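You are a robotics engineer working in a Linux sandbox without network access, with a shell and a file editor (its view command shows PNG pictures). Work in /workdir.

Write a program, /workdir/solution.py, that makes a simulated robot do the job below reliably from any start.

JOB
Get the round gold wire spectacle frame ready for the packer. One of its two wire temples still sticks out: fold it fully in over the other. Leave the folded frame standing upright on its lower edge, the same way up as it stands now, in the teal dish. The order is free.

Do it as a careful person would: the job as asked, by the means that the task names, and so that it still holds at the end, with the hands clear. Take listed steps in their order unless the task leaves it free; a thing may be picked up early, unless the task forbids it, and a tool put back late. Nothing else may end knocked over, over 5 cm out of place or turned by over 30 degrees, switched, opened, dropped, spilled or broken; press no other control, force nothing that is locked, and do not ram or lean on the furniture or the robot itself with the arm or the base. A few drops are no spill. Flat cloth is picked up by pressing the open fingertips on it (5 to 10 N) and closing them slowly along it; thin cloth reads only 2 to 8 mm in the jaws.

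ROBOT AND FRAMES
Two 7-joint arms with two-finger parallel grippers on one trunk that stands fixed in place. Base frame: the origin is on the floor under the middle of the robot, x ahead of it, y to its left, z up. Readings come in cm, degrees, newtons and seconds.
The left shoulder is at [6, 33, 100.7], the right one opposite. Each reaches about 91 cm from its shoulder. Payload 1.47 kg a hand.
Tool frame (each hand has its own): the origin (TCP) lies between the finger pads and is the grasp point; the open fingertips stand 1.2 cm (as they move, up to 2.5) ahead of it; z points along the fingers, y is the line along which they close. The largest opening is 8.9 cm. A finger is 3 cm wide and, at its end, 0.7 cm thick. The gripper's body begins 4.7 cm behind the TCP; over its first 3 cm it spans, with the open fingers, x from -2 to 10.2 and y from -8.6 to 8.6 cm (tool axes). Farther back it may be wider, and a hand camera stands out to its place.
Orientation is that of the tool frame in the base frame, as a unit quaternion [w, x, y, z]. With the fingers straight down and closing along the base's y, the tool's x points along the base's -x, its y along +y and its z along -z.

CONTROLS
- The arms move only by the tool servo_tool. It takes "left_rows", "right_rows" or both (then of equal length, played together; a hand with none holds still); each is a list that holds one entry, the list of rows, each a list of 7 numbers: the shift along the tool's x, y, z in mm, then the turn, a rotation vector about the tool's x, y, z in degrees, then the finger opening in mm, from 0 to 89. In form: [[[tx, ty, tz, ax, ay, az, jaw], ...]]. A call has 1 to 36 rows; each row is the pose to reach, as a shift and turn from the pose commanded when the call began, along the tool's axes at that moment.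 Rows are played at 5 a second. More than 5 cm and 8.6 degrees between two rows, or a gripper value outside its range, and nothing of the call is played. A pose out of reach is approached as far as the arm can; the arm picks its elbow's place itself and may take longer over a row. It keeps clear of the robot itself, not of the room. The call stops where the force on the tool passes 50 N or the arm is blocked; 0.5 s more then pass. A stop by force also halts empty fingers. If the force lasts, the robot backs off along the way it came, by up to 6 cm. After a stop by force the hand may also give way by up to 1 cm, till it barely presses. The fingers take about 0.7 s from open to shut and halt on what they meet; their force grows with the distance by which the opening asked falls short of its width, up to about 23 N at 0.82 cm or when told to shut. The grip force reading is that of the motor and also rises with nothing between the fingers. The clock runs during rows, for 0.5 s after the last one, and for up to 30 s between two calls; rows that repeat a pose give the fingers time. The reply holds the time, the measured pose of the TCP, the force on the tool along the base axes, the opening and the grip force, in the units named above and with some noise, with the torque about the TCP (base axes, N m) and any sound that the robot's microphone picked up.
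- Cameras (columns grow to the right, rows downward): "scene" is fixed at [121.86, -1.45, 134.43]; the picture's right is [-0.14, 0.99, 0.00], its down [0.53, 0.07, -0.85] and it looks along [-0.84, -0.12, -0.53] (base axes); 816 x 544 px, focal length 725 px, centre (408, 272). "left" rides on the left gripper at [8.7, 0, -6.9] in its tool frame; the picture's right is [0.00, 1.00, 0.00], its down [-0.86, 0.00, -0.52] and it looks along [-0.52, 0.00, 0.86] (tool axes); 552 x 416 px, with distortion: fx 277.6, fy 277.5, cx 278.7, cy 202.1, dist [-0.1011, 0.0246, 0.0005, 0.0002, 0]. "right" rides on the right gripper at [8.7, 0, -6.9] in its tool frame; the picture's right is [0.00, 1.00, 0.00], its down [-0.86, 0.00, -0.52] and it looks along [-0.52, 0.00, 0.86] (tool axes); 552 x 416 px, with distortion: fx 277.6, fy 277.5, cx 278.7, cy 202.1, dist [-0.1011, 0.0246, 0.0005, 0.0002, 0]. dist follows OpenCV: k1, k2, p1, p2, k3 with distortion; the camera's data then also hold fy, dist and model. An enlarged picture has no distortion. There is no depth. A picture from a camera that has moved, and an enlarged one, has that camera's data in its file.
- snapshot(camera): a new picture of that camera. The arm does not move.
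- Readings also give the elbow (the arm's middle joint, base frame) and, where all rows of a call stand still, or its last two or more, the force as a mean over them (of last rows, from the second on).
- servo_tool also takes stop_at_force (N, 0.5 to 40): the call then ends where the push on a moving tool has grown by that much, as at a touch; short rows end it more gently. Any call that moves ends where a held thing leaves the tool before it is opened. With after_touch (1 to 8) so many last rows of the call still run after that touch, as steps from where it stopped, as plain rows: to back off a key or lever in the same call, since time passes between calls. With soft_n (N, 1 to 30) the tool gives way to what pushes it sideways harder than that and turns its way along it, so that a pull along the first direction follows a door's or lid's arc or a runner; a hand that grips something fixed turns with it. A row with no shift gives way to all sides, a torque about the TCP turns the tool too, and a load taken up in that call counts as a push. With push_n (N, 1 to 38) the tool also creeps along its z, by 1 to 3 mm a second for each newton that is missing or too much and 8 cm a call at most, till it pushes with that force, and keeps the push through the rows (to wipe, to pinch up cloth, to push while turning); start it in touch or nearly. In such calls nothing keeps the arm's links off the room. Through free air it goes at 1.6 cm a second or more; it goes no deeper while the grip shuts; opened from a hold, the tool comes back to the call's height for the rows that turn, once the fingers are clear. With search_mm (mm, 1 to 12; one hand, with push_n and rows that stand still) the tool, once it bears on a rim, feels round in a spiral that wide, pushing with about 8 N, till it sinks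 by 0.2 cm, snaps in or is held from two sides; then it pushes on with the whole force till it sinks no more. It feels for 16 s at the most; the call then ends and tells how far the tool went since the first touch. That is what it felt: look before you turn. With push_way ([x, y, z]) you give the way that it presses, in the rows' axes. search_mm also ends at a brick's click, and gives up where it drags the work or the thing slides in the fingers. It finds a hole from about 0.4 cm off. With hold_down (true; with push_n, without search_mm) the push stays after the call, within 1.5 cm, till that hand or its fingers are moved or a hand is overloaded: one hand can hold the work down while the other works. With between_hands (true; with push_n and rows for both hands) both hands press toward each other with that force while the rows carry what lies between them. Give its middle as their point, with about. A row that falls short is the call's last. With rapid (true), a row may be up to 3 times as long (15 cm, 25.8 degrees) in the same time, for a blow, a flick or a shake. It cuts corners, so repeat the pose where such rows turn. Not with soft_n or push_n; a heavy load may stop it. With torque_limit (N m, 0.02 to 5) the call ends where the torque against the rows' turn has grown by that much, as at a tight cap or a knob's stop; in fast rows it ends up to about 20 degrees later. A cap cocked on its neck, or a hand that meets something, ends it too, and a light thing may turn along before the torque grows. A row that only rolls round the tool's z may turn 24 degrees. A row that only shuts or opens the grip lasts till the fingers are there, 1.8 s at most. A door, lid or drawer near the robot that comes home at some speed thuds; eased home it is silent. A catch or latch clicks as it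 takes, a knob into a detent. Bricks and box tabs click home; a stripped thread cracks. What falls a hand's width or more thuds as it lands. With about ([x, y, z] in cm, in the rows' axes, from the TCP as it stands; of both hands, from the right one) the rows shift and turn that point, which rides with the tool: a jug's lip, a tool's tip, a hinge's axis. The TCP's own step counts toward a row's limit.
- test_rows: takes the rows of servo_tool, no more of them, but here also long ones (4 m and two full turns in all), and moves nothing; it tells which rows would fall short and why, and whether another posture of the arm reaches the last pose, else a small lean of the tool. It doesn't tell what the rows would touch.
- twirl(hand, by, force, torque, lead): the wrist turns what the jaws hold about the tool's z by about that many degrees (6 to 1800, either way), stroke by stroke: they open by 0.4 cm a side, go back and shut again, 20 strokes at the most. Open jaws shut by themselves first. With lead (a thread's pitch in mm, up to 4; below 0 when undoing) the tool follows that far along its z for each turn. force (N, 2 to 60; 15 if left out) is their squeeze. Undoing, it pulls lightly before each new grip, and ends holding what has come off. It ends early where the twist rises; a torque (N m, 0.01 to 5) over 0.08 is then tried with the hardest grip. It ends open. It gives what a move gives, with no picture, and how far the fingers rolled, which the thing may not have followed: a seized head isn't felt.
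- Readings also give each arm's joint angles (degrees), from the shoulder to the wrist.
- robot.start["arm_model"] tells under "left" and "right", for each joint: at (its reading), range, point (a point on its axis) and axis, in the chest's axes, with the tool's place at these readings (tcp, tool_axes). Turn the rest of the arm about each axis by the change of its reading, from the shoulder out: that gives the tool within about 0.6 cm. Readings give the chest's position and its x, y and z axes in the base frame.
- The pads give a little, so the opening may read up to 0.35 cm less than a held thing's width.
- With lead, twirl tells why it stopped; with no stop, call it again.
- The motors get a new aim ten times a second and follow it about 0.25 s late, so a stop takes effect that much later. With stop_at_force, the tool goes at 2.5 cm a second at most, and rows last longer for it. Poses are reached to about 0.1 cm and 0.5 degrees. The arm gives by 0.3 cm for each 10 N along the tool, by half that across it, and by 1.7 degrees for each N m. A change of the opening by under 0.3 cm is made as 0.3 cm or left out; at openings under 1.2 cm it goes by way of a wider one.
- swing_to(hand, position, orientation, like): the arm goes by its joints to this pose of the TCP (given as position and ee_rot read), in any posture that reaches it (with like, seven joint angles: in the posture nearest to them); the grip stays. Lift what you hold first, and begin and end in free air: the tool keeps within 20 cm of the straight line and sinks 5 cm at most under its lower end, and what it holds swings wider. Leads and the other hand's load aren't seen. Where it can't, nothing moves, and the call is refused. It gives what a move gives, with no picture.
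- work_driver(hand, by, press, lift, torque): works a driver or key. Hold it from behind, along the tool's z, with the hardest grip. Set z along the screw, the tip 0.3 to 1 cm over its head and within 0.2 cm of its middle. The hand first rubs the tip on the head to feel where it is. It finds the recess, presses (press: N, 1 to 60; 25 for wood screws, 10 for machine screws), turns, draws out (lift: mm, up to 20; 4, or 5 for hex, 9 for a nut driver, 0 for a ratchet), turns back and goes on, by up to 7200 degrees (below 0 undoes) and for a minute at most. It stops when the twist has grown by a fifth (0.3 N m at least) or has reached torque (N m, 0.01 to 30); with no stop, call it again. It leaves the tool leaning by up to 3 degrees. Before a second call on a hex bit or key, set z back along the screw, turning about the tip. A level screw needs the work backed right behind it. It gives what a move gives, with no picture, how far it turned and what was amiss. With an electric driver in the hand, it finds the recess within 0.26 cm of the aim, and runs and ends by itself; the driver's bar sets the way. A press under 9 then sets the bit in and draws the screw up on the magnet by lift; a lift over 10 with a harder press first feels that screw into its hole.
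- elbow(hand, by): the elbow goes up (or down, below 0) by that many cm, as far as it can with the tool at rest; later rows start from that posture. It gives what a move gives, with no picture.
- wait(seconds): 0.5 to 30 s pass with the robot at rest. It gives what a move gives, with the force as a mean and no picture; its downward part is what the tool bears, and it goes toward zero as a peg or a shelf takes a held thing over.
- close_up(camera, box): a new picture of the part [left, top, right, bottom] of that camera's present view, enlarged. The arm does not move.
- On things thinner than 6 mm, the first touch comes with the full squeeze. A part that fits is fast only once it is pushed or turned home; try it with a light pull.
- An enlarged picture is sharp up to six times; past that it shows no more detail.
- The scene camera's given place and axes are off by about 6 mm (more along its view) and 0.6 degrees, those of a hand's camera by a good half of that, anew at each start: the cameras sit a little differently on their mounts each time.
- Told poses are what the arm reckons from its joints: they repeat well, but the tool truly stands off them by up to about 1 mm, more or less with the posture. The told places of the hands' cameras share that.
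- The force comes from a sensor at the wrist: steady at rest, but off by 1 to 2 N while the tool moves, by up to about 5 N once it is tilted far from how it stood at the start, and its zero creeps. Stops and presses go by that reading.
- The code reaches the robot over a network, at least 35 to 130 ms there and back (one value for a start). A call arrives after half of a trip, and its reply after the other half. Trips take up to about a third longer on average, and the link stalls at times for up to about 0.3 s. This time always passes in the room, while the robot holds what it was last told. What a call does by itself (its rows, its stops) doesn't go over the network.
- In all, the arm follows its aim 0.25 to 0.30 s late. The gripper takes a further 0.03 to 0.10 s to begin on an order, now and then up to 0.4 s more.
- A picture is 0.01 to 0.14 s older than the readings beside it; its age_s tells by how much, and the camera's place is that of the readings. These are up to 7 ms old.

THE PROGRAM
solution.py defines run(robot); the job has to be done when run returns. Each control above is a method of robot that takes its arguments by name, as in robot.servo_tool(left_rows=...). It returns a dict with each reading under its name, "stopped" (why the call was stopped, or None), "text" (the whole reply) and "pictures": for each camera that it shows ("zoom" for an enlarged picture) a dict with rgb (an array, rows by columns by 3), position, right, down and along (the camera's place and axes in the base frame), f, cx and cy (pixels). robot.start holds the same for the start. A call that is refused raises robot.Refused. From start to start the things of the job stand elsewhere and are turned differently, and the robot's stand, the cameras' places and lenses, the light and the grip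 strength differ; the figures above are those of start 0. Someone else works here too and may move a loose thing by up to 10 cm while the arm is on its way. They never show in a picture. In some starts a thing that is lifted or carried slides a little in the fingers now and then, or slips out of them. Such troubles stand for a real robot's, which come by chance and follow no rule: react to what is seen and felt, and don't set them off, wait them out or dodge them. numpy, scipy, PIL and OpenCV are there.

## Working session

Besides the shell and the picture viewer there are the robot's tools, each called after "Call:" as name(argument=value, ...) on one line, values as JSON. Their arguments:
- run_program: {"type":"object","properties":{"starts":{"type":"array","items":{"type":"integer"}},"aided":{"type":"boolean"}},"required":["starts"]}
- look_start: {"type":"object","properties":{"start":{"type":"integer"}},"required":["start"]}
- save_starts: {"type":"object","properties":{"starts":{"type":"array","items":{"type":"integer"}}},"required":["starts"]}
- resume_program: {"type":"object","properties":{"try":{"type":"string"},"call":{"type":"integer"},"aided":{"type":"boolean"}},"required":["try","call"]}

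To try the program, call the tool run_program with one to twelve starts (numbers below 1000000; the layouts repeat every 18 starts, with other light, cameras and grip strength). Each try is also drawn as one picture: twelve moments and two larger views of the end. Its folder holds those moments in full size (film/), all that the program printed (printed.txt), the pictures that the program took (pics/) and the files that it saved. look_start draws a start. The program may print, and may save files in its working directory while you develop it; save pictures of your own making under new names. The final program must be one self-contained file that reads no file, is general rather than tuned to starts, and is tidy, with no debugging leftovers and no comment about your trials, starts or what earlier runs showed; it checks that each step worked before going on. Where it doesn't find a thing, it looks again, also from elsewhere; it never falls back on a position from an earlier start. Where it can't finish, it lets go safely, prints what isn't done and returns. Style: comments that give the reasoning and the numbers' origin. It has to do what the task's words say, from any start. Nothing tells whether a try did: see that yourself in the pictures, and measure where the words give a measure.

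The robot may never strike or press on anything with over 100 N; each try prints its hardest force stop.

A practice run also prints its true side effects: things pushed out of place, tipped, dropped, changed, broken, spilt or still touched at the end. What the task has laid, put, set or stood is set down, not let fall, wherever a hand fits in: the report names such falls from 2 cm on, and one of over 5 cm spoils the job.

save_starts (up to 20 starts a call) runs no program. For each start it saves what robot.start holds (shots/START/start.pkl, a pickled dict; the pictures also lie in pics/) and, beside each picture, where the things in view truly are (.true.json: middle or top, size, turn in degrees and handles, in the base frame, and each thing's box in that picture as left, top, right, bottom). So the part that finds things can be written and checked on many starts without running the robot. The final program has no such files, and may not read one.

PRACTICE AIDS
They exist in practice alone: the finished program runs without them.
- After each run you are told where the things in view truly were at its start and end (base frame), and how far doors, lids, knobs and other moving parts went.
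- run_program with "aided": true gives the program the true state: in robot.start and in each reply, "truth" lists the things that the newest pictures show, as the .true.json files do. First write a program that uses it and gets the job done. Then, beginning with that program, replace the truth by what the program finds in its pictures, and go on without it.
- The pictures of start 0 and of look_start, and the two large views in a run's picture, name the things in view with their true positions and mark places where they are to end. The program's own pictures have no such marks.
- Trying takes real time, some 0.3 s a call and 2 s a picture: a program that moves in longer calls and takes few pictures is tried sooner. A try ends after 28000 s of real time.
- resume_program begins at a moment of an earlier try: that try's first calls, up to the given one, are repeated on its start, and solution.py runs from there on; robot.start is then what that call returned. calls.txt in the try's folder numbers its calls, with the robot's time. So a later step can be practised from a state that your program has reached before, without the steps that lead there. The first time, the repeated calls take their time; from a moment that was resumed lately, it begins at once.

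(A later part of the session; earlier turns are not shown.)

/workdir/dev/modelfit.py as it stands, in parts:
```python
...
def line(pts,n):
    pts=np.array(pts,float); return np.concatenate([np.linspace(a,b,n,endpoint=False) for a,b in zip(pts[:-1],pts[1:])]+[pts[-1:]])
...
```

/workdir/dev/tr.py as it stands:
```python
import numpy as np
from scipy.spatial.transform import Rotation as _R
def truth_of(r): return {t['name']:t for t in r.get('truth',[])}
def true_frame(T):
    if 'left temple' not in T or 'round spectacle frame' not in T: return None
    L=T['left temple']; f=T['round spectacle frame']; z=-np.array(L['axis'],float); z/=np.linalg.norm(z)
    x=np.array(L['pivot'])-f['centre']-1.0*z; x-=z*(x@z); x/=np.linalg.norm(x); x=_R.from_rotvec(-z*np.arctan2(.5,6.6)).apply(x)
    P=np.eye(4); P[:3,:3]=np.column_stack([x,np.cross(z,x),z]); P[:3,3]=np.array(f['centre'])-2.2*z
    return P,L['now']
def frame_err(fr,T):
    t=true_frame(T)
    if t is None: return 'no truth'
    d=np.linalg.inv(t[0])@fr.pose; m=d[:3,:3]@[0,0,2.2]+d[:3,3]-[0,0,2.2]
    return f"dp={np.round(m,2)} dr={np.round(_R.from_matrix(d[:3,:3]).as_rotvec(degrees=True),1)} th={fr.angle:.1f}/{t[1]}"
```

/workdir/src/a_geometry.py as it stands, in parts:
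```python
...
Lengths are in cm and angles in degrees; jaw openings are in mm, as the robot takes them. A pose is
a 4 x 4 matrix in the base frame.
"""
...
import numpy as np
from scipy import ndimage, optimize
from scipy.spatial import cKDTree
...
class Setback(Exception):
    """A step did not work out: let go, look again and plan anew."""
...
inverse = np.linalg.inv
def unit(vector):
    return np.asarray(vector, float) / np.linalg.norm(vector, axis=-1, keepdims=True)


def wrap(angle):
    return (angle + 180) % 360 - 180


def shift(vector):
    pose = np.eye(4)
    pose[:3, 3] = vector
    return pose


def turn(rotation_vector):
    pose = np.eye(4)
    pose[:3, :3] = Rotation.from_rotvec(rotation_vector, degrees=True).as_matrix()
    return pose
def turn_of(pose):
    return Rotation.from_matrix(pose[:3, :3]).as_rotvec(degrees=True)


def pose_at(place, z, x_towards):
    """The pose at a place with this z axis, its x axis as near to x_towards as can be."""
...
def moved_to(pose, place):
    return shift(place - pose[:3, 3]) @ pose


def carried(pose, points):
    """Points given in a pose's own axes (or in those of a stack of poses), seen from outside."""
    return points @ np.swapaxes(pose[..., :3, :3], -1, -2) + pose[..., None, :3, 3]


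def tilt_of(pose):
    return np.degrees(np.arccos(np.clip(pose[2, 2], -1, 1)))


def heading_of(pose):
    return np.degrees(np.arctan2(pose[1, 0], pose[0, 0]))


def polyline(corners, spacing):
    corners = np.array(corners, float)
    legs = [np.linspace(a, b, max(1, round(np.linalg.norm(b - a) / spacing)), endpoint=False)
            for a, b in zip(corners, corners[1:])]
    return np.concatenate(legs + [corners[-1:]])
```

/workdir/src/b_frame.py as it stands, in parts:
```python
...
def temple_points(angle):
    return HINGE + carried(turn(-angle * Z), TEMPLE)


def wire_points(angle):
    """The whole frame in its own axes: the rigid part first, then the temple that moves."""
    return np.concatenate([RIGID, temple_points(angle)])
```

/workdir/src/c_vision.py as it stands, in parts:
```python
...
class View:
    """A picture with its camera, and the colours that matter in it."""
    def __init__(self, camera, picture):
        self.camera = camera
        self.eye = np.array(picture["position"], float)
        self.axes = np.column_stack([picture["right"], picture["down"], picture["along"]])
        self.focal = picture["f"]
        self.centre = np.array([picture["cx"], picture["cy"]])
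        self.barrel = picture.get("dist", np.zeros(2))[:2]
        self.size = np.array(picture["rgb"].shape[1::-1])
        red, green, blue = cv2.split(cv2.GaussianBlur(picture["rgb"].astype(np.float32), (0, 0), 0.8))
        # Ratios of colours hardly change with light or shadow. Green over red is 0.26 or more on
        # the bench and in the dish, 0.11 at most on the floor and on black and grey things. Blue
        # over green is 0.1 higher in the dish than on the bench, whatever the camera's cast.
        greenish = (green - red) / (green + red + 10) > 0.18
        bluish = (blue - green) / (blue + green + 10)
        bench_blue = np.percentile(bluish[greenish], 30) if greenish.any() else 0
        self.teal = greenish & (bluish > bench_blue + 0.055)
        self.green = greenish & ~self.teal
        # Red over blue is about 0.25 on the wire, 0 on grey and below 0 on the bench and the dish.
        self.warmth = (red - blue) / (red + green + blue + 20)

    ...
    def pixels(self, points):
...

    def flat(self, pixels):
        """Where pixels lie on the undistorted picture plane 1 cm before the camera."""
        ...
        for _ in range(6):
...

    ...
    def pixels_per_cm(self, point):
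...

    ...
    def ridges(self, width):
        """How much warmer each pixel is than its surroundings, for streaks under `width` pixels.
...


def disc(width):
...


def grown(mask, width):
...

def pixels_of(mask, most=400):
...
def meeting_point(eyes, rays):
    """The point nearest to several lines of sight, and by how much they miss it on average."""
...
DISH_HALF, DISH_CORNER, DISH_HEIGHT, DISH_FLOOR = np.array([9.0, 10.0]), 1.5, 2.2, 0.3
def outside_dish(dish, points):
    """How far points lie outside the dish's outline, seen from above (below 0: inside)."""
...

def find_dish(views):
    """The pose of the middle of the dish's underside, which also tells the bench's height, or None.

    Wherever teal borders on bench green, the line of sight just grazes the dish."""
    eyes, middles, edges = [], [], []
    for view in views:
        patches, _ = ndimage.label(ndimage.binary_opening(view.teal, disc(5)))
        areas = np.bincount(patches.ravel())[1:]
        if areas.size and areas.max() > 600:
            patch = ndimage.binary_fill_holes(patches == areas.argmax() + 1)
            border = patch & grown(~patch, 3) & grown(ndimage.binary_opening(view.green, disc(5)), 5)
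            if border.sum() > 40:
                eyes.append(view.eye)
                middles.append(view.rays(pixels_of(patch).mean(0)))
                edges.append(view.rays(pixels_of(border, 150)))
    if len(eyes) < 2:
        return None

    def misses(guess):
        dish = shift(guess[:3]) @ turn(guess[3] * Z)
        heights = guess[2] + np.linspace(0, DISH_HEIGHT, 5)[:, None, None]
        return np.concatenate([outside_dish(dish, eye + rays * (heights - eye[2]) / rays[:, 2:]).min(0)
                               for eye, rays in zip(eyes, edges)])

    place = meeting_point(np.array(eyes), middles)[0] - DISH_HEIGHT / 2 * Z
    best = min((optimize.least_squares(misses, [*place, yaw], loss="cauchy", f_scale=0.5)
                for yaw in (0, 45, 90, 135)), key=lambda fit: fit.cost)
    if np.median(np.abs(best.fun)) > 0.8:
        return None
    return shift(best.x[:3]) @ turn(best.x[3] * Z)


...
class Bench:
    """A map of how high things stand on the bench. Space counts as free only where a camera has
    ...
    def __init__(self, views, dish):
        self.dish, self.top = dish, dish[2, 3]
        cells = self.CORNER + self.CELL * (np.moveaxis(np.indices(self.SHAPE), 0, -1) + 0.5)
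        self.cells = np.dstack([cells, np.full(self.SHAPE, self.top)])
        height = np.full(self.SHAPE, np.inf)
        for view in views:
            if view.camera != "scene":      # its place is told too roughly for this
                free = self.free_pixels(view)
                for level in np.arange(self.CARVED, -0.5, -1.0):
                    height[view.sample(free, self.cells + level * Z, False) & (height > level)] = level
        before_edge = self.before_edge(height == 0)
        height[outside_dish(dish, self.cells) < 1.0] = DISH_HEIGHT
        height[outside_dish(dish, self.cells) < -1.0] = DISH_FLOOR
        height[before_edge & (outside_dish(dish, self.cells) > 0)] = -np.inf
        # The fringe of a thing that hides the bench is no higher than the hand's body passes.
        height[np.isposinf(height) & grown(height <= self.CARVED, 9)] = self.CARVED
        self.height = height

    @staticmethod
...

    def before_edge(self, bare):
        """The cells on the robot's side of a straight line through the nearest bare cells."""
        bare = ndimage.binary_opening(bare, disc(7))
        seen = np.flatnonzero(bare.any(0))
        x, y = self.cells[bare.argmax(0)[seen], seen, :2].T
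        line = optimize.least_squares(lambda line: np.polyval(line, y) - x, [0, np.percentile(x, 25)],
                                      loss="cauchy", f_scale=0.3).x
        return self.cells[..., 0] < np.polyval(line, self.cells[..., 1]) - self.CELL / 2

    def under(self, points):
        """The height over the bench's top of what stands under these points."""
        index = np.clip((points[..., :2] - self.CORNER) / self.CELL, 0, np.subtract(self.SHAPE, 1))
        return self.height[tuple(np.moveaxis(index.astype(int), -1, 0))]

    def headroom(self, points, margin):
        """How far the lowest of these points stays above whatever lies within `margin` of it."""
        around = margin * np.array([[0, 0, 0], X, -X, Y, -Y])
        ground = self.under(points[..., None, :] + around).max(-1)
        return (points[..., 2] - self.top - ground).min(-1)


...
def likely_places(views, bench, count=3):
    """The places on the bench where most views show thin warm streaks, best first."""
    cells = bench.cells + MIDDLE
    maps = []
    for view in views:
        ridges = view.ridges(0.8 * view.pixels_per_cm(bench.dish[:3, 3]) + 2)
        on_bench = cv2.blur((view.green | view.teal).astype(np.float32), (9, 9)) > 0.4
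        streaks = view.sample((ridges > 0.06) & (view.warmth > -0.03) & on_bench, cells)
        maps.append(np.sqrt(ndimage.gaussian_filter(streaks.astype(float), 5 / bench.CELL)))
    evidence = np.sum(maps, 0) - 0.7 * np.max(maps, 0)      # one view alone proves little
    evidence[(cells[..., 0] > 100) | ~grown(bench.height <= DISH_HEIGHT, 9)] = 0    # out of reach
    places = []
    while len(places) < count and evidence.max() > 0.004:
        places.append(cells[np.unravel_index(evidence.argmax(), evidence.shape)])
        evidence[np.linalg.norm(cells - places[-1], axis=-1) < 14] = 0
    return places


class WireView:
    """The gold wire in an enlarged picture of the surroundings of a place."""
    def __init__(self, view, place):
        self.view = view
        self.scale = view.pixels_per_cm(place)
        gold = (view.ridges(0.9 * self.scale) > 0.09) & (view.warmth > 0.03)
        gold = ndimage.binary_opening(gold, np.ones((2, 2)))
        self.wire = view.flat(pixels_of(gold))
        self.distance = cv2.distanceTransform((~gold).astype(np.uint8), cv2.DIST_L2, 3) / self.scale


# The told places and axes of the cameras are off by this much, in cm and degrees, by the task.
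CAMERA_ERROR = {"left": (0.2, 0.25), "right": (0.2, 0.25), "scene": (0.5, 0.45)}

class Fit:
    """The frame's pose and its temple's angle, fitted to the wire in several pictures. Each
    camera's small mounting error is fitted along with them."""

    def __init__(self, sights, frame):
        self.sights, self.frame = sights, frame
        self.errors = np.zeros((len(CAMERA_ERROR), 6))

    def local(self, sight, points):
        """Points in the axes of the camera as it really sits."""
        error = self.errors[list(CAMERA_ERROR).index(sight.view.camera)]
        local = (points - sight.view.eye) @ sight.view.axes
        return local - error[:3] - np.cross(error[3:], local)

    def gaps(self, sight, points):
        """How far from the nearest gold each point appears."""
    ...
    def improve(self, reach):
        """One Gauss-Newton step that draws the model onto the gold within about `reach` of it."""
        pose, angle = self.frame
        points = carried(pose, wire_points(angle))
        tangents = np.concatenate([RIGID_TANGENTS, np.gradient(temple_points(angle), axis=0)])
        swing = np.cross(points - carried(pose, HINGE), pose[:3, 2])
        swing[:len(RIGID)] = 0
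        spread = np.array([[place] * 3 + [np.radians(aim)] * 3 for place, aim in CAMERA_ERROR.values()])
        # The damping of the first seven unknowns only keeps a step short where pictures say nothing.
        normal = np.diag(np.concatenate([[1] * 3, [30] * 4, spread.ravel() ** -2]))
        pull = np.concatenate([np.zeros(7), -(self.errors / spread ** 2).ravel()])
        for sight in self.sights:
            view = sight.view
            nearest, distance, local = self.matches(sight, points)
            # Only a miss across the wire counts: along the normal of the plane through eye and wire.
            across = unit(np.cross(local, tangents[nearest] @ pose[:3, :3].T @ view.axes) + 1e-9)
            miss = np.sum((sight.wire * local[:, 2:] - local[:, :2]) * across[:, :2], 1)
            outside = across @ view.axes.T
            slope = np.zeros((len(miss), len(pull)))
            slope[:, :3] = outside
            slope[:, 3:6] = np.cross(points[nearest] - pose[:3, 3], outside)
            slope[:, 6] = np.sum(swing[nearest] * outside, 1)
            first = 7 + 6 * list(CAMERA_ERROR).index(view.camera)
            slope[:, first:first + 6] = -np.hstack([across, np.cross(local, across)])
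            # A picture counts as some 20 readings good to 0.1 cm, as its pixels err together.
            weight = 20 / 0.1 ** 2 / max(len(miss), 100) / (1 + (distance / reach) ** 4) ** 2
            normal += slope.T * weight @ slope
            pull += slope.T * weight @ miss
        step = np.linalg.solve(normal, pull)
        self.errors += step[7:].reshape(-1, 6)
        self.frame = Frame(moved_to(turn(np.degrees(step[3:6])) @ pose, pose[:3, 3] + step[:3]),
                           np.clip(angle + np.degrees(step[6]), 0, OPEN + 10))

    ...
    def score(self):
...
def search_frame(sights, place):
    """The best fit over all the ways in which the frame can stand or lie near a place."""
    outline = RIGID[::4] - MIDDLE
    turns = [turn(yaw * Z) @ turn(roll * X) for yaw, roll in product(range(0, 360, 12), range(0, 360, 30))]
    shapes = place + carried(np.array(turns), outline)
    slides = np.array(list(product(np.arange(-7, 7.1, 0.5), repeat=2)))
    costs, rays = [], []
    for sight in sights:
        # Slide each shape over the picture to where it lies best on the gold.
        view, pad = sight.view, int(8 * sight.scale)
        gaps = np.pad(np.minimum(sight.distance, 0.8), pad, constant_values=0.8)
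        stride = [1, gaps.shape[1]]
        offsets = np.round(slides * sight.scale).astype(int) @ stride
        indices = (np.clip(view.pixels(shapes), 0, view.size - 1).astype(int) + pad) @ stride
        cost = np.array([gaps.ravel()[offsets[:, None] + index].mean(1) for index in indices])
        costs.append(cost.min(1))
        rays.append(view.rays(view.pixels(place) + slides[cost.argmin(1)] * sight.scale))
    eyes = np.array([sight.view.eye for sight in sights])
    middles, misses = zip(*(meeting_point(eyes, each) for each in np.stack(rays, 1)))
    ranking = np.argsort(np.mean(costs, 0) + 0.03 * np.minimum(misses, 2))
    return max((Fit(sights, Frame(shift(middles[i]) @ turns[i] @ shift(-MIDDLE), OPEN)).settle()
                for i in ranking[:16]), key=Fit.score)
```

View /workdir/my/a.png

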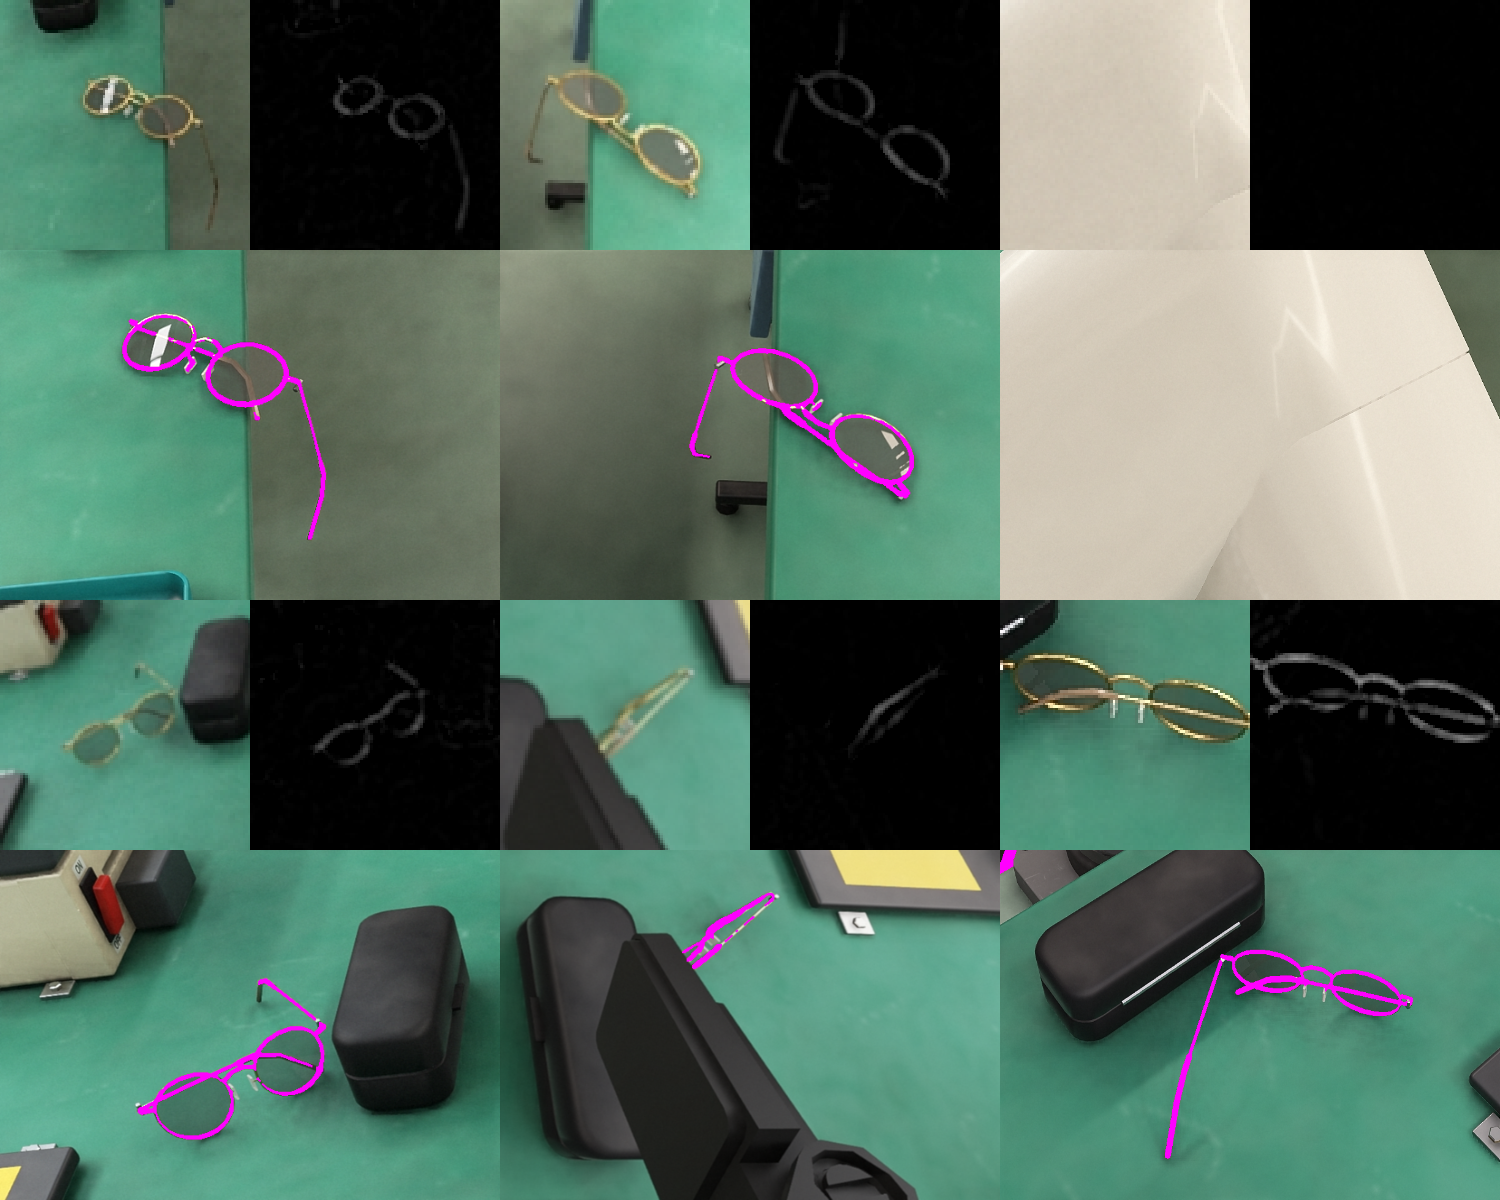

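```bash
cd /workdir && python3 - <<'E'
p='src/c_vision.py'; s=open(p).read()
def rep(a,b,n=1):
    global s
    assert s.count(a)>=1,a
    s=s.replace(a,b)
rep("np.percentile(bluish[greenish], 30)","np.percentile(bluish[greenish], 20)")
rep("bench_blue + 0.055","bench_blue + 0.06")
rep('''def find_dish(views):
    """The pose of the middle of the dish's underside, which also tells the bench's height, or None.

    Wherever teal borders on bench green, the line of sight just grazes the dish."""''',
'''def find_dish(views, top=None):
    """The pose of the middle of the dish's underside, or None. Two views also tell the height of
    the bench's top; where that is given, one is enough.

    Wherever teal borders on bench green, the line of sight just grazes the dish."""''')
rep('''    if len(eyes) < 2:
        return None

    def misses(guess):
        dish = shift(guess[:3]) @ turn(guess[3] * Z)
        heights = guess[2] + np.linspace(0, DISH_HEIGHT, 5)[:, None, None]
''','''    if len(eyes) < (2 if top is None else 1):
        return None

    def pose(guess):
        return shift([*guess[:2], guess[2] if top is None else top]) @ turn(guess[3] * Z)

    def misses(guess):
        dish = pose(guess)
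        heights = dish[2, 3] + np.linspace(0, DISH_HEIGHT, 5)[:, None, None]
''')
rep('''    place = meeting_point(np.array(eyes), middles)[0] - DISH_HEIGHT / 2 * Z
''','''    if top is None:
        place = meeting_point(np.array(eyes), middles)[0] - DISH_HEIGHT / 2 * Z
    else:
        place = np.mean([eye + ray * (top - eye[2]) / ray[2] for eye, ray in zip(eyes, middles)], 0)
''')
rep('''    if np.median(np.abs(best.fun)) > 0.8:
        return None
    return shift(best.x[:3]) @ turn(best.x[3] * Z)
''','''    return pose(best.x) if np.median(np.abs(best.fun)) < 0.8 else None
''')
rep('''        self.dish, self.top = dish, dish[2, 3]
''','''        self.top = dish[2, 3]
''')
rep('''        before_edge = self.before_edge(height == 0)
        height[outside_dish(dish, self.cells) < 1.0] = DISH_HEIGHT
        height[outside_dish(dish, self.cells) < -1.0] = DISH_FLOOR
        height[before_edge & (outside_dish(dish, self.cells) > 0)] = -np.inf
        # The fringe of a thing that hides the bench is no higher than the hand's body passes.
        height[np.isposinf(height) & grown(height <= self.CARVED, 9)] = self.CARVED
        self.height = height
''','''        self.edge = self.front_edge(height == 0)
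        height[cells[..., 0] < np.polyval(self.edge, cells[..., 1])] = -np.inf
        # The outer 2 cm of what hides the bench are taken to be no higher than that either.
        height[np.isposinf(height) & grown(height <= self.CARVED, 9)] = self.CARVED
        self.without_dish = height
        self.put_dish(dish)

    def put_dish(self, dish):
        outside = outside_dish(dish, self.cells)
        self.dish = dish
        self.height = np.select([outside < -1, outside < 0.7], [DISH_FLOOR, DISH_HEIGHT], self.without_dish)
''')
rep('''    def before_edge(self, bare):
        """The cells on the robot's side of a straight line through the nearest bare cells."""''',
'''    def front_edge(self, bare):
        """The straight line x(y) along the bare cells that lie nearest to the robot."""''')
rep('''        line = optimize.least_squares(lambda line: np.polyval(line, y) - x, [0, np.percentile(x, 25)],
                                      loss="cauchy", f_scale=0.3).x
        return self.cells[..., 0] < np.polyval(line, self.cells[..., 1]) - self.CELL / 2
''','''        return optimize.least_squares(lambda line: np.polyval(line, y) + self.CELL / 2 - x,
                                      [0, np.percentile(x, 25)], loss="cauchy", f_scale=0.3).x
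''')
rep('''        bare = ndimage.binary_opening(bare, disc(7))
        seen = np.flatnonzero(bare.any(0))
''','''        bare = ndimage.binary_opening(bare, disc(7))
        seen = np.flatnonzero(bare.any(0))
        if not seen.size:
            raise Setback("the bench's top is not in view")
''')
rep('''        around = margin * np.array([[0, 0, 0], X, -X, Y, -Y])
        ground = self.under(points[..., None, :] + around).max(-1)
        return (points[..., 2] - self.top - ground).min(-1)
''','''        return (points[..., 2] - self.top - self.around(points, margin).max(-1)).min(-1)

    def is_bare(self, points, margin):
        return np.all(np.abs(self.around(points, margin)) < 0.1, (-2, -1))
''')
rep('''    def under(self, points):
        """The height over the bench's top of what stands under these points."""
''','''    def around(self, points, margin):
        """The heights, over the bench's top, under each point and `margin` to all sides of it."""
        points = points[..., None, :] + margin * np.array([[0, 0, 0], X, -X, Y, -Y])
''')
rep("view.ridges(0.8 * view.pixels_per_cm(bench.dish[:3, 3]) + 2)","view.ridges(0.8 * view.pixels_per_cm(bench.dish[:3, 3]) + 4)")
rep("(ridges > 0.06) & (view.warmth > -0.03) & on_bench","(ridges > 0.04) & (view.warmth > -0.03) & on_bench")
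rep("evidence.max() > 0.004","evidence.max() > 0.02")
rep('''CAMERA_ERROR = {"left": (0.2, 0.25), "right": (0.2, 0.25), "scene": (0.5, 0.45)}''',
'''CAMERA_ERROR = {"left": (0.3, 0.35), "right": (0.3, 0.35), "scene": (0.6, 0.6)}''')
rep('''camera's small mounting error is fitted along with them."""

    def __init__(self, sights, frame):
        self.sights, self.frame = sights, frame
        self.errors = np.zeros((len(CAMERA_ERROR), 6))
''','''camera's small mounting error is fitted along with them, or carried on from an earlier fit."""

    def __init__(self, sights, frame, earlier=None):
        self.sights, self.frame = sights, frame
        if earlier:
            self.expected = earlier.errors
            self.firmness = inverse(inverse(earlier.normal)[7:, 7:])
        else:
            spread = np.array([[place] * 3 + [np.radians(aim)] * 3 for place, aim in CAMERA_ERROR.values()])
            self.expected, self.firmness = np.zeros_like(spread), np.diag(spread.ravel() ** -2)
        self.errors, self.normal = self.expected.copy(), None
''')
rep('''        spread = np.array([[place] * 3 + [np.radians(aim)] * 3 for place, aim in CAMERA_ERROR.values()])
        # The damping of the first seven unknowns only keeps a step short where pictures say nothing.
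        normal = np.diag(np.concatenate([[1] * 3, [30] * 4, spread.ravel() ** -2]))
        pull = np.concatenate([np.zeros(7), -(self.errors / spread ** 2).ravel()])
''','''        # Unknowns: the frame's shift, its turn, the temple's angle, then the cameras' errors. The
        # first seven are only damped, to keep a step short where the pictures say nothing.
        normal = linalg.block_diag(np.diag([1] * 3 + [30] * 4), self.firmness)
        pull = np.concatenate([np.zeros(7), self.firmness @ (self.expected - self.errors).ravel()])
''')
rep('''        step = np.linalg.solve(normal, pull)
''','''        step = np.linalg.solve(normal, pull)
        self.normal = normal
''')
rep("np.arange(-7, 7.1, 0.5)","np.arange(-8, 8.1, 0.5)")
rep("int(8 * sight.scale)","int(9 * sight.scale)")
open(p,'w').write(s)
p='src/a_geometry.py'; s=open(p).read()
rep("from scipy import ndimage, optimize","from scipy import linalg, ndimage, optimize")
open(p,'w').write(s)
E
cat > src/d_arms.py <<'E'
# -------------------------------------------------------------------------------------------- arms

SHOULDER = {"left": np.array([6, 33, 100.7]), "right": np.array([6, -33, 100.7])}
OUTWARD = {"left": 1, "right": -1}
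OTHER = {"left": "right", "right": "left"}
FINGERS_DOWN = np.diag([-1.0, 1, -1, 1])
CAMERA_ON_TOOL = pose_at([8.7, 0, -6.9], [-0.518, 0, 0.855], Y)
TIP = 2.5               # nearly shut fingertips stand this far ahead of the TCP
FINGER_HALF = 1.5       # half a finger's width
WIDE = 89               # the largest opening

# Longest row, in cm and degrees. Rows play at 5 a second and may be 5 cm and 8.6 degrees at most.
BRISK, STEADY, CREEP = (4.0, 7.5), (1.2, 4.0), (0.12, 1.0)


def hand_points(opening):
    """Points along the hand's edges in the tool's axes: fingers, knuckles, body with wrist, the
    box on its back and the camera. Sizes are from the task and from pictures of the hand."""
    inner = opening / 20
    edges = [[(1.5, inner, TIP), (1.5, inner + 0.7, TIP), (1.5, inner + 1.5, 0.9), (1.5, inner + 1.5, -2),
              (2, inner + 4.2, -4.7), (2, inner + 4.2, -7)],
             [(0, inner, TIP), (0, inner + 0.7, TIP)],
             [(3.5, 0, -5), (3.5, 5, -5), (3.5, 5, -17), (5, 5, -22), (5, 5, -30)]]
    points = [polyline(edge, 1.5) * [x, y, 1] for edge in edges for x, y in product((1, -1), repeat=2)]
    for y in (1.8, -1.8):
        points.append(polyline([(-6, y, -9), (-6, y, -14)], 2.5))
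        points.append(polyline([(7, y, -6), (12, y, -6), (12, y, -11.5)], 2.5))
    return np.concatenate(points)


def wrist_of(tools):
    return tools[..., :3, 3] - 24.7 * tools[..., :3, 2]


def posture(side, tools):
    """How far the arm is stretched (64.9 cm at most) and about how far its last joint is rolled
    (175 degrees at most) at these tool poses. From the robot's arm model: the last joint's axis
    leaves the wrist 24.7 cm behind the TCP, and passes the wrist's centre at 7.6 cm."""
    def dot(a, b):
        return np.sum(a * b, -1, keepdims=True)

    along, across = tools[..., :3, 2], tools[..., :3, 0]
    reach = wrist_of(tools) - SHOULDER[side]
    stretch = np.linalg.norm(reach - 7.6 * unit(reach - dot(reach, along) * along), axis=-1)
    # Unrolled, the camera sits on the side away from the shoulder, and leans as the tool does.
    away = unit(reach * [1, 1, 0])
    away = away - dot(away, along) / (1.001 - along[..., 2:]) * (along - Z)
    roll = np.arctan2(dot(np.cross(away, across), along), dot(away, across))
    return stretch, np.degrees(roll[..., 0])


def effort(side, tools):
    """A cost that grows towards the arm's limits, and is infinite close to them."""
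    stretch, roll = posture(side, tools)
    cost = (np.maximum(stretch - 55, 0) / 3) ** 2 + (np.maximum(np.abs(roll) - 80, 0) / 25) ** 2
    return np.where((stretch < 63) & (np.abs(roll) < 140), cost, np.inf)


def yaw_and_lean(tool):
    """Split a tool's orientation into a turn about the vertical and a lean from fingers-down."""
    upright = tool @ FINGERS_DOWN
    *_, z, w = Rotation.from_matrix(upright[:3, :3]).as_quat()
    yaw = 2 * np.degrees(np.arctan2(z, w))
    return yaw, turn_of(turn(-yaw * Z) @ upright)


def between(side, start, goal, pace, about=np.zeros(3), roll=0.0):
    """Tool poses from start to goal that take the tool's point `about` in a straight line. The
    hand turns the way round that keeps its last joint, now near `roll`, from its stops."""
    (yaw, lean), (end_yaw, end_lean) = yaw_and_lean(start), yaw_and_lean(goal)
    roll += wrap(posture(side, start)[1] - roll)
    swing = wrap(end_yaw - yaw)
    swing -= 360 * round((posture(side, goal)[1] - roll + swing) / 360)
    first, last = carried(start, about)[0], carried(goal, about)[0]
    angle = abs(swing) + np.linalg.norm(end_lean - lean)
    count = int(max(np.linalg.norm(last - first) / pace[0], angle / pace[1])) + 1
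    t = np.arange(1, count + 1)[:, None] / count
    return (shift(first + t * (last - first)) @ turn((yaw + t * swing) * Z)
            @ turn(lean + t * (end_lean - lean)) @ FINGERS_DOWN @ shift(-about))


def through(side, stops, pace, about=np.zeros(3)):
    return np.concatenate([between(side, a, b, pace, about) for a, b in zip(stops, stops[1:])])


def looking(eye, target, top_towards):
    """The tool pose that puts the hand's camera at `eye` and aims it at `target`."""
    along = np.subtract(target, eye)
    return pose_at(eye, along, np.cross(along, top_towards)) @ inverse(CAMERA_ON_TOOL)


class Rig:
    """The robot, with its latest readings."""

    def __init__(self, robot):
        self.robot, self.readings = robot, robot.start
        self.opening = {side: min(WIDE, 10 * self.width(side)) for side in SHOULDER}

    def tool(self, side):
        w, x, y, z = self.readings[side + "_ee_rot"]
        pose = shift(self.readings[side + "_position"])
        pose[:3, :3] = Rotation.from_quat([x, y, z, w]).as_matrix()
        return pose

    def width(self, side):
        return self.readings[side + "_grip_width"]

    def holds(self, side):
        """Shut on nothing, the jaws read 0; on a bare lens, 0.3 cm."""
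        return self.opening[side] == 0 and self.width(side) > 0.12

    def way_to(self, side, goal, pace):
        roll = -OUTWARD[side] * self.readings[side + "_joint angles"][6]
        return between(side, self.tool(side), goal, pace, roll=roll)

    def rows(self, side, poses):
        steps = inverse(self.tool(side)) @ poses
        rows = np.column_stack([10 * steps[:, :3, 3], turn_of(steps), np.full(len(steps), self.opening[side])])
        return {side + "_rows": [rows.tolist()]}

    def reaches(self, side, poses):
        """Whether the robot itself expects the arm to get through these poses from where it is."""
        some = poses[np.unique(np.linspace(0, len(poses) - 1, 36).astype(int))]
        try:
            return "fall short" not in self.robot.test_rows(**self.rows(side, some))["text"]
        except self.robot.Refused:      # too long a way to be tested in one piece
            return True

    def play(self, side, poses, **options):
        """Move through poses. Returns why the move was stopped, or None."""
        for first in range(0, len(poses), 34):
            part = poses[first:first + 34]
            # The last pose is repeated, so that the arm has caught up when it is read.
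            self.readings = self.robot.servo_tool(**self.rows(side, np.concatenate([part, part[-1:]])), **options)
            if self.readings["stopped"]:
                return self.readings["stopped"]
        return None

    def follow(self, side, poses, **options):
        """Move through poses, where nothing should be in the way."""
        stopped = self.play(side, poses, **options)
        miss = inverse(poses[-1]) @ self.tool(side)
        if stopped or np.linalg.norm(miss[:3, 3]) > 0.6 or np.linalg.norm(turn_of(miss)) > 3:
            raise Setback(f"the {side} hand did not arrive: {stopped or 'out of reach'}")

    def go(self, side, goal, pace, **options):
        self.follow(side, self.way_to(side, goal, pace), **options)

    def feel(self, side, poses):
        """Creep through poses until something resists. Returns whether it did."""
        return bool(self.play(side, poses, stop_at_force=2.5))

    def set_jaws(self, side, opening):
        self.opening[side] = float(opening)
        self.play(side, np.array([self.tool(side)] * 2))

    def picture(self, camera):
        return View(camera, self.robot.snapshot(camera=camera)["pictures"][camera])

    def enlarged(self, view, place, radius):
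        """The wire within `radius` of a place, enlarged from a camera that still stands as it did
        for `view`; None where that camera shows too little of it."""
        middle, half = view.pixels(place), radius * view.pixels_per_cm(place)
        low, high = np.maximum(middle - half, 0), np.minimum(middle + half, view.size)
        if np.any(high - low < 0.6 * np.minimum(half, view.size)):
            return None
        reply = self.robot.close_up(camera=view.camera, box=[int(edge) for edge in (*low, *high)])
        sight = WireView(View(view.camera, reply["pictures"]["zoom"]), place)
        return sight if sight.length > 6 else None


E
python3 - <<'E'
p='/workdir/src/a_geometry.py'; s=open(p).read()
def rep(a,b):
    global s
    assert a in s,a
    s=s.replace(a,b)
rep('''def shift(vector):
    pose = np.eye(4)
    pose[:3, 3] = vector
    return pose


def turn(rotation_vector):
    pose = np.eye(4)
    pose[:3, :3] =''','''def shift(vector):
    pose = np.tile(np.eye(4), np.shape(vector)[:-1] + (1, 1))
    pose[..., :3, 3] = vector
    return pose


def turn(rotation_vector):
    pose = shift(np.zeros_like(rotation_vector))
    pose[..., :3, :3] =''')
rep("Rotation.from_matrix(pose[:3, :3]).as_rotvec","Rotation.from_matrix(pose[..., :3, :3]).as_rotvec")
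rep("a 4 x 4 matrix in the base frame.","a 4 x 4 matrix in the base frame; most helpers also take stacks of them.")
open(p,'w').write(s)
p='/workdir/src/c_vision.py'; s=open(p).read()
rep('''        self.wire = view.flat(pixels_of(gold))
''','''        self.wire = view.flat(pixels_of(gold))
        self.length = gold.sum() / self.scale ** 2 / 0.25       # the wire is about 0.25 cm thick
''')
open(p,'w').write(s)
E
cat > src/e_plan.py <<'E'
# ---------------------------------------------------------------------------------------- planning

APPROACH = 7.0          # a grasp is approached, and left, from this far back along the fingers
HOVER = 0.4             # the frame is held this far over the bench while it is folded
# Ways to carry, tried in turn: height over the bench and sideways margin. The first just clears
# the dish's rim, so that a frame that slips has not far to fall; the last clears a glasses case.
CARRIES = ((3.0, 1.0), (3.0, 0.2), (7.0, 0.2))

# `tool` is the tool's pose in the frame's axes. `lean` is how far the other hand leans away while
# it folds the temple, or None if this grasp leaves it no room.
Grasp = namedtuple("Grasp", "side tool opening cost lean")
Plan = namedtuple("Plan", "grasp stops folds")


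def lens_grasps(angle):
    """The ways to pinch a lens by its faces from the frame's upper side."""
    wire = wire_points(angle)
    for lens, tilt, flip, depth in product((-1, 1), range(-35, 46, 10), (1, -1), (1.6, 1.1)):
        # A positive tilt puts the wrist outwards. On the folded side the fingers sit 0.5 cm
        # outwards, where the bent end of the other temple comes to lie below them.
        back = np.array([lens * np.sin(np.radians(tilt)), 0, np.cos(np.radians(tilt))])
        tip = LENS * [lens, 1, 1] - (0.5 * X if lens < 0 else 0) + (2.1 - depth) * back
        tool = pose_at(tip + TIP * back, -back, flip * X)
        local = carried(inverse(tool), wire)
        pinched = (np.abs(local[:, 0]) < FINGER_HALF + 0.3) & (local[:, 2] < TIP + 0.3)
        low, high = local[pinched, 1].min(), local[pinched, 1].max()
        if high - low > 3:              # the open temple runs through the fingers' way
            continue
        # Lens and folded temple together give the pads the firmest seat; the temple that moves is
        # better left unsqueezed.
        cost = (tilt / 40) ** 2 + (lens > 0) + 3 * (depth < 1.5) + 5 * pinched[len(RIGID):].any()
        # Side by side, the hands must lean 45 degrees apart and have their cameras outermost.
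        lean = max(45 - tilt, 20) if lens < 0 and flip < 0 and depth > 1.5 and tilt >= 15 else None
        for side in SHOULDER:
            yield Grasp(side, tool @ shift((low + high) / 2 * Y), 10 * (high - low) + 22, cost, lean)


def pushing(lean, angles):
    """Tool poses in the frame's axes whose shut fingertips stand behind the temple at these
    angles, 5.3 cm from the hinge, with their leading corner 0.9 cm below the wire."""
    sin, cos = np.sin(np.radians(lean)), np.cos(np.radians(lean))
    back = sin * X + cos * Z
    swung = turn(-np.asarray(angles, float)[:, None] * Z)
    out, behind = -swung[:, :3, 0], swung[:, :3, 1]
    stand_off = FINGER_HALF / cos * np.abs(behind[:, :1]) + 1.1 * np.abs(behind[:, 1:2])
    depth = (0.9 + FINGER_HALF * sin) / cos
    return shift(HINGE + 5.3 * out + stand_off * behind + (TIP - depth) * back) @ pose_at([0, 0, 0], -back, X)


def backed_off(tool):
    return tool @ shift(-APPROACH * Z)


def levelled(pose):
    """The upright pose with the same heading and the same middle."""
    return shift(carried(pose, MIDDLE)[0]) @ turn(heading_of(pose) * Z) @ shift(-MIDDLE)


class Planner:
    """Chooses a grasp and a way for the frame. Candidates are ranked by how easily the arms reach
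    them, and only then checked against the map, best first."""

    def __init__(self, bench, random):
        self.bench, self.random = bench, random

    def hand_is_clear(self, tools, opening, margin=0.6, above=0.4):
        return np.all(self.bench.headroom(carried(tools, hand_points(opening)), margin) > above)

    def can_take(self, frame, grasp):
        tool = frame.pose @ grasp.tool
        way = between(grasp.side, backed_off(tool), tool, STEADY)
        return np.isfinite(effort(grasp.side, way)).all() and self.hand_is_clear(way, grasp.opening)

    def dish_spots(self):
        """Upright poses of the folded frame near the middle of the dish, and their costs."""
        dish = self.bench.dish
        offsets, yaws = [0 * X, X, -X, Y, -Y], np.arange(0, 360, 10)
        spots = np.array([dish @ shift(1.5 * offset + DISH_FLOOR * Z) @ turn(yaw * Z) @ shift(-0.5 * Y)
                          for offset, yaw in product(offsets, yaws)])
        inside = outside_dish(dish, carried(spots, wire_points(SHUT))).max(-1) < -1.6
        return spots[inside], np.repeat([0, 1.5, 1.5, 1.5, 1.5], len(yaws))[inside]

    def stations(self, frame):
        """Upright poses with bare bench under the frame and its temple's sweep, and their costs."""
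        bench = self.bench
        places = [[np.polyval(bench.edge, y) + depth, y, bench.top]
                  for depth, y in product(range(5, 27, 3), range(-42, 43, 3))]
        spots = (shift(places)[:, None] @ turn(np.arange(0, 360, 15)[:, None] * Z)).reshape(-1, 4, 4)
        here = levelled(frame.pose)
        spots = np.concatenate([spots, [moved_to(here, [*here[:2, 3], bench.top])]])
        swept = np.concatenate([RIGID[::12]] + [temple_points(angle)[::-9] for angle in range(10, 101, 15)])
        spots = spots[bench.is_bare(carried(spots, swept), 1.5)]
        distance = np.linalg.norm(spots[:, :2, 3] - here[:2, 3], axis=1)
        turned = np.abs(wrap(heading_of(spots) - heading_of(here)))
        return spots, distance / 15 + turned / 90 + (distance + turned > 0.1)

    def dish_cost(self, grasp):
        spots, costs = self.dish_spots()
        costs = costs + effort(grasp.side, spots @ grasp.tool)
        return next((costs[i] for i in costs.argsort()[:60]
                     if self.hand_is_clear(spots[i] @ grasp.tool, grasp.opening)), np.inf)

    @staticmethod
    def fold_cost(grasp, spots):
        """What it costs both arms to fold at these spots, without crossing each other."""
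        holder, pusher = spots @ grasp.tool, spots[:, None] @ pushing(grasp.lean, [OPEN + 15, SHUT])
        apart = OUTWARD[grasp.side] * (wrist_of(holder) - wrist_of(pusher[:, 1]))[:, 1]
        cost = effort(grasp.side, holder) + effort(OTHER[grasp.side], pusher).max(1)
        return np.where(apart > 18, cost + (30 - np.minimum(apart, 30)) / 5, np.inf)

    def can_fold(self, grasp, spot):
        sweep = spot @ pushing(grasp.lean, np.arange(0, OPEN + 16, 15))
        return (self.hand_is_clear(spot @ grasp.tool, grasp.opening) and self.hand_is_clear(sweep, 0)
                and self.hand_is_clear(backed_off(sweep[[0, -1]]), WIDE))

    def route(self, frame, grasp, spot, carry):
        """The stops of a clear way for the held frame to just over a spot, as frame poses, or None.
        It is lifted as it is, levelled, and then turned either on the way or at its end."""
        height, margin = carry
        if np.allclose(spot[:2], levelled(frame.pose)[:2], atol=0.02) and tilt_of(frame.pose) < 6:
            return [frame.pose]
        lifted = shift((self.bench.top + height + MIDDLE[2] - carried(frame.pose, MIDDLE)[0, 2]) * Z) @ frame.pose
        level, over = levelled(lifted), moved_to(spot, [*spot[:2, 3], self.bench.top + height])
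        for stops in ([lifted, level, over], [lifted, level, moved_to(level, over[:3, 3]), over]):
            tools = through(grasp.side, np.array(stops) @ grasp.tool, (2.0, 8.0), self.pivot(grasp))
            wire = carried(tools @ inverse(grasp.tool), wire_points(frame.angle)[::3])
            if (np.isfinite(effort(grasp.side, tools)).all() and self.bench.headroom(wire, margin).min() > 0.3
                    and self.hand_is_clear(tools, 10, margin) and self.hand_is_clear(spot @ grasp.tool, grasp.opening)):
                return [frame.pose] + stops
        return None

    @staticmethod
    def pivot(grasp):
        return carried(inverse(grasp.tool), MIDDLE)[0]

    def ranked(self, frame, options):
        """Plans, best first, from (grasp, spots, costs, check of a spot, whether to fold there).
        A little chance in the order keeps a second attempt from repeating the first."""
        candidates = []
        for option in options:
            costs = option[2] + self.random.uniform(0, 0.5, len(option[2]))
            # Near neighbours tend to fail alike, so the list thins out as it goes down.
            picks = [i for i in costs.argsort()[:150][np.arange(min(len(costs), 150)) ** 0.6 % 1 < 0.25]]
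            candidates += [(costs[i], option, i) for i in picks if np.isfinite(costs[i])]
        candidates.sort(key=lambda candidate: candidate[0])
        for carry in CARRIES:
            for _, (grasp, spots, _, check, folds), i in candidates[:400]:
                stops = check(i) and self.route(frame, grasp, spots[i], carry)
                if stops:
                    yield Plan(grasp, stops, folds)

    def into_dish(self, frame, grasps):
        spots, costs = self.dish_spots()
        costs = costs + np.abs(wrap(heading_of(spots) - heading_of(frame.pose))) / 90
        return [(grasp, spots, grasp.cost + costs + effort(grasp.side, spots @ grasp.tool), lambda i: True, False)
                for grasp in grasps]

    def plans(self, frame, folded, in_dish=False):
        """Plans for a frame that stands or leans free: into the dish if it is folded; else to a
        spot where the other hand folds it; else to a spot from which one of those can be done."""
        every = list(lens_grasps(frame.angle))
        grasps = [grasp._replace(cost=grasp.cost + effort(grasp.side, frame.pose @ grasp.tool))
                  for grasp in every if self.can_take(frame, grasp)]
        spots, costs = self.stations(frame)
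        if folded:
            options = self.into_dish(frame, grasps)
            finishers = [grasp for grasp in every if grasp.lean]
            onward = np.array([effort(grasp.side, spots @ grasp.tool) + self.dish_cost(grasp) for grasp in finishers])

            def can_go_on(i):
                return True
        else:
            options = [(grasp, spots, grasp.cost + costs + self.fold_cost(grasp, spots) + self.dish_cost(grasp),
                        lambda i, grasp=grasp: self.can_fold(grasp, spots[i]), True)
                       for grasp in grasps if grasp.lean]
            finishers = [grasp for grasp in every if grasp.lean]
            onward = np.array([self.fold_cost(grasp, spots) + self.dish_cost(grasp) for grasp in finishers])

            def can_go_on(i):
                return self.can_fold(finishers[onward[:, i].argmin()], spots[i])
        if finishers:
            # Setting the frame down and taking it anew costs as much as a rather strained reach.
            costs = np.where(costs > 0.5, costs + onward.min(0) + 4, np.inf)
            options += [(grasp, spots, grasp.cost + costs + effort(grasp.side, spots @ grasp.tool), can_go_on, False)
                        for grasp in grasps]
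        return self.ranked(frame, options)


E
python3 - <<'E'
p='/workdir/src/a_geometry.py'; s=open(p).read()
s=s.replace("np.arctan2(pose[1, 0], pose[0, 0])","np.arctan2(pose[..., 1, 0], pose[..., 0, 0])")
open(p,'w').write(s)
E
cat > dev/t3.py <<'E'
import pickle,glob,time,sys
exec(''.join(open(f'/workdir/src/{n}.py').read() for n in('a_geometry','b_frame','c_vision','d_arms','e_plan')))
from tr import *
np.set_printoptions(suppress=True,linewidth=200)
maps=[]
def gs(g): return f"{g.side} lens{np.sign(g.tool[0,3]):+.0f} tilt{np.degrees(np.arctan2(-g.tool[0,2],-g.tool[2,2])):.0f} flip{np.sign(g.tool[0,0]):+.0f} open{g.opening:.0f} c{g.cost:.1f}"
for f in sorted(glob.glob('/workdir/runs/00[78]_start*/survey.pkl')):
    s=pickle.load(open(f,'rb')); T=truth_of(s['start']); t0=time.time()
    V=[View(c,s[c]) for c in('left','right','scene')]
    d=find_dish(V); b=Bench(V,d); P=likely_places(V,b)
    c=np.array(T['round spectacle frame']['centre'])
    S=[WireView(View(c_,s['z'+c_]),P[0]) for c_ in('left','right','scene')]; S=[x for x in S if x.length>6]
    fit=search_frame(S,P[0]); t3=time.time()
    print(f[14:26],[np.round(p-c,0)[:2].tolist() for p in P],frame_err(fit.frame,T),round(fit.score(),2),[round(x.length) for x in S])
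    pl=next(Planner(b,np.random.default_rng(0)).plans(fit.frame,False),None)
    print('    ',pl and (gs(pl.grasp),pl.folds,len(pl.stops),np.round(pl.stops[-1][:3,3],1),round(heading_of(pl.stops[-1]))),round(time.time()-t3,1))
    im=cv2.applyColorMap(np.uint8(np.clip(b.height,0,10)*25),cv2.COLORMAP_JET); im[np.isposinf(b.height)]=255; im[np.isneginf(b.height)]=0
    for T_,col in [(fit.frame.pose,(255,0,255))]+([(pl.stops[-1],(0,255,0))] if pl else []):
        for p in carried(T_,wire_points(fit.frame.angle)): im[tuple(np.clip((p[:2]-b.CORNER)/b.CELL,0,[179,339]).astype(int))]=col
    maps.append(im[30:160,40:260][::-1,::-1])
cv2.imwrite('/workdir/my/a.png',cv2.resize(np.vstack([np.hstack(maps[i:i+3]) for i in(0,3,6)]),None,fx=2,fy=2,interpolation=0))
E
cd dev && python3 t3.py
```

```text
007_start18/ [[1.0, -7.0], [1.0, 7.0], [12.0, -15.0]] dp=[-0.34  0.05 -0.26] dr=[-0.5 -0.1  0.6] th=90.2/90.0 0.99 [55, 56, 54]
     None 1.2
007_start24/ [[-2.0, -0.0], [-13.0, -8.0], [12.0, -1.0]] dp=[ 0.54 -0.15 -0.26] dr=[-0.  -0.3  0.2] th=90.1/90.0 0.98 [53, 66, 48]
     ('right lens-1 tilt-15 flip-1 open31 c2.3', True, 4, array([ 60.5, -12. ,  82.7]), 90) 0.4
007_start35/ [[41.0, 20.0], [27.0, -12.0], [6.0, 11.0]] dp=[-10.45 -19.42 -35.03] dr=[  30.3   91.9 -113.9] th=8.0/90.0 0.0 [43, 68]
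     ('left lens-1 tilt-45 flip+1 open30 c11.4', False, 4, array([ 63.1, -15. ,  83.1]), -90) 0.3
008_start22/ [[-1.0, 8.0], [-2.0, -6.0], [-9.0, 19.0]] dp=[0.15 0.26 0.06] dr=[-0.5 -0.2  0.1] th=89.9/90.0 0.97 [61, 49, 49]
     ('right lens-1 tilt-15 flip-1 open31 c2.9', True, 4, array([ 63. , -21. ,  83.3]), 90) 0.5
008_start25/ [[-3.0, 4.0], [4.0, -9.0], [11.0, 3.0]] dp=[-0.15 -0.2  -0.1 ] dr=[-0.1 -0.   0.9] th=89.2/89.8 0.98 [49, 47, 50]
     ('left lens-1 tilt-5 flip-1 open31 c0.0', False, 4, array([59. ,  3. , 82.6]), -105) 0.6
008_start27/ [[-0.0, 1.0], [-4.0, -13.0], [-3.0, 83.0]] dp=[-0.01 -0.24  0.04] dr=[0.1 0.4 0.5] th=89.9/90.0 0.82 [49, 21, 66]
     None 0.4
008_start30/ [[-1.0, 7.0], [-2.0, -7.0], [-13.0, 15.0]] dp=[-0.01 -0.38 -0.05] dr=[-0.9  0.2  0.5] th=89.8/90.0 0.97 [58, 50, 52]
     None 0.8
008_start32/ [[-4.0, 7.0], [-0.0, -6.0], [10.0, 6.0]] dp=[ 0.92 -0.13 -0.3 ] dr=[-0.1 -1.  -0.2] th=90.2/90.0 0.93 [50, 51, 53]
     ('right lens-1 tilt-25 flip-1 open31 c1.3', True, 4, array([63. , -9. , 82.7]), 90) 0.5
008_start34/ [[-4.0, -2.0], [10.0, 2.0], [-8.0, -16.0]] dp=[-0.17  0.09 -0.08] dr=[-0.3  0.2 -0.2] th=89.7/90.0 0.99 [50, 67, 52]
     ('left lens+1 tilt25 flip-1 open25 c2.4', False, 4, array([65.4,  0. , 82.7]), -120) 0.4
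```

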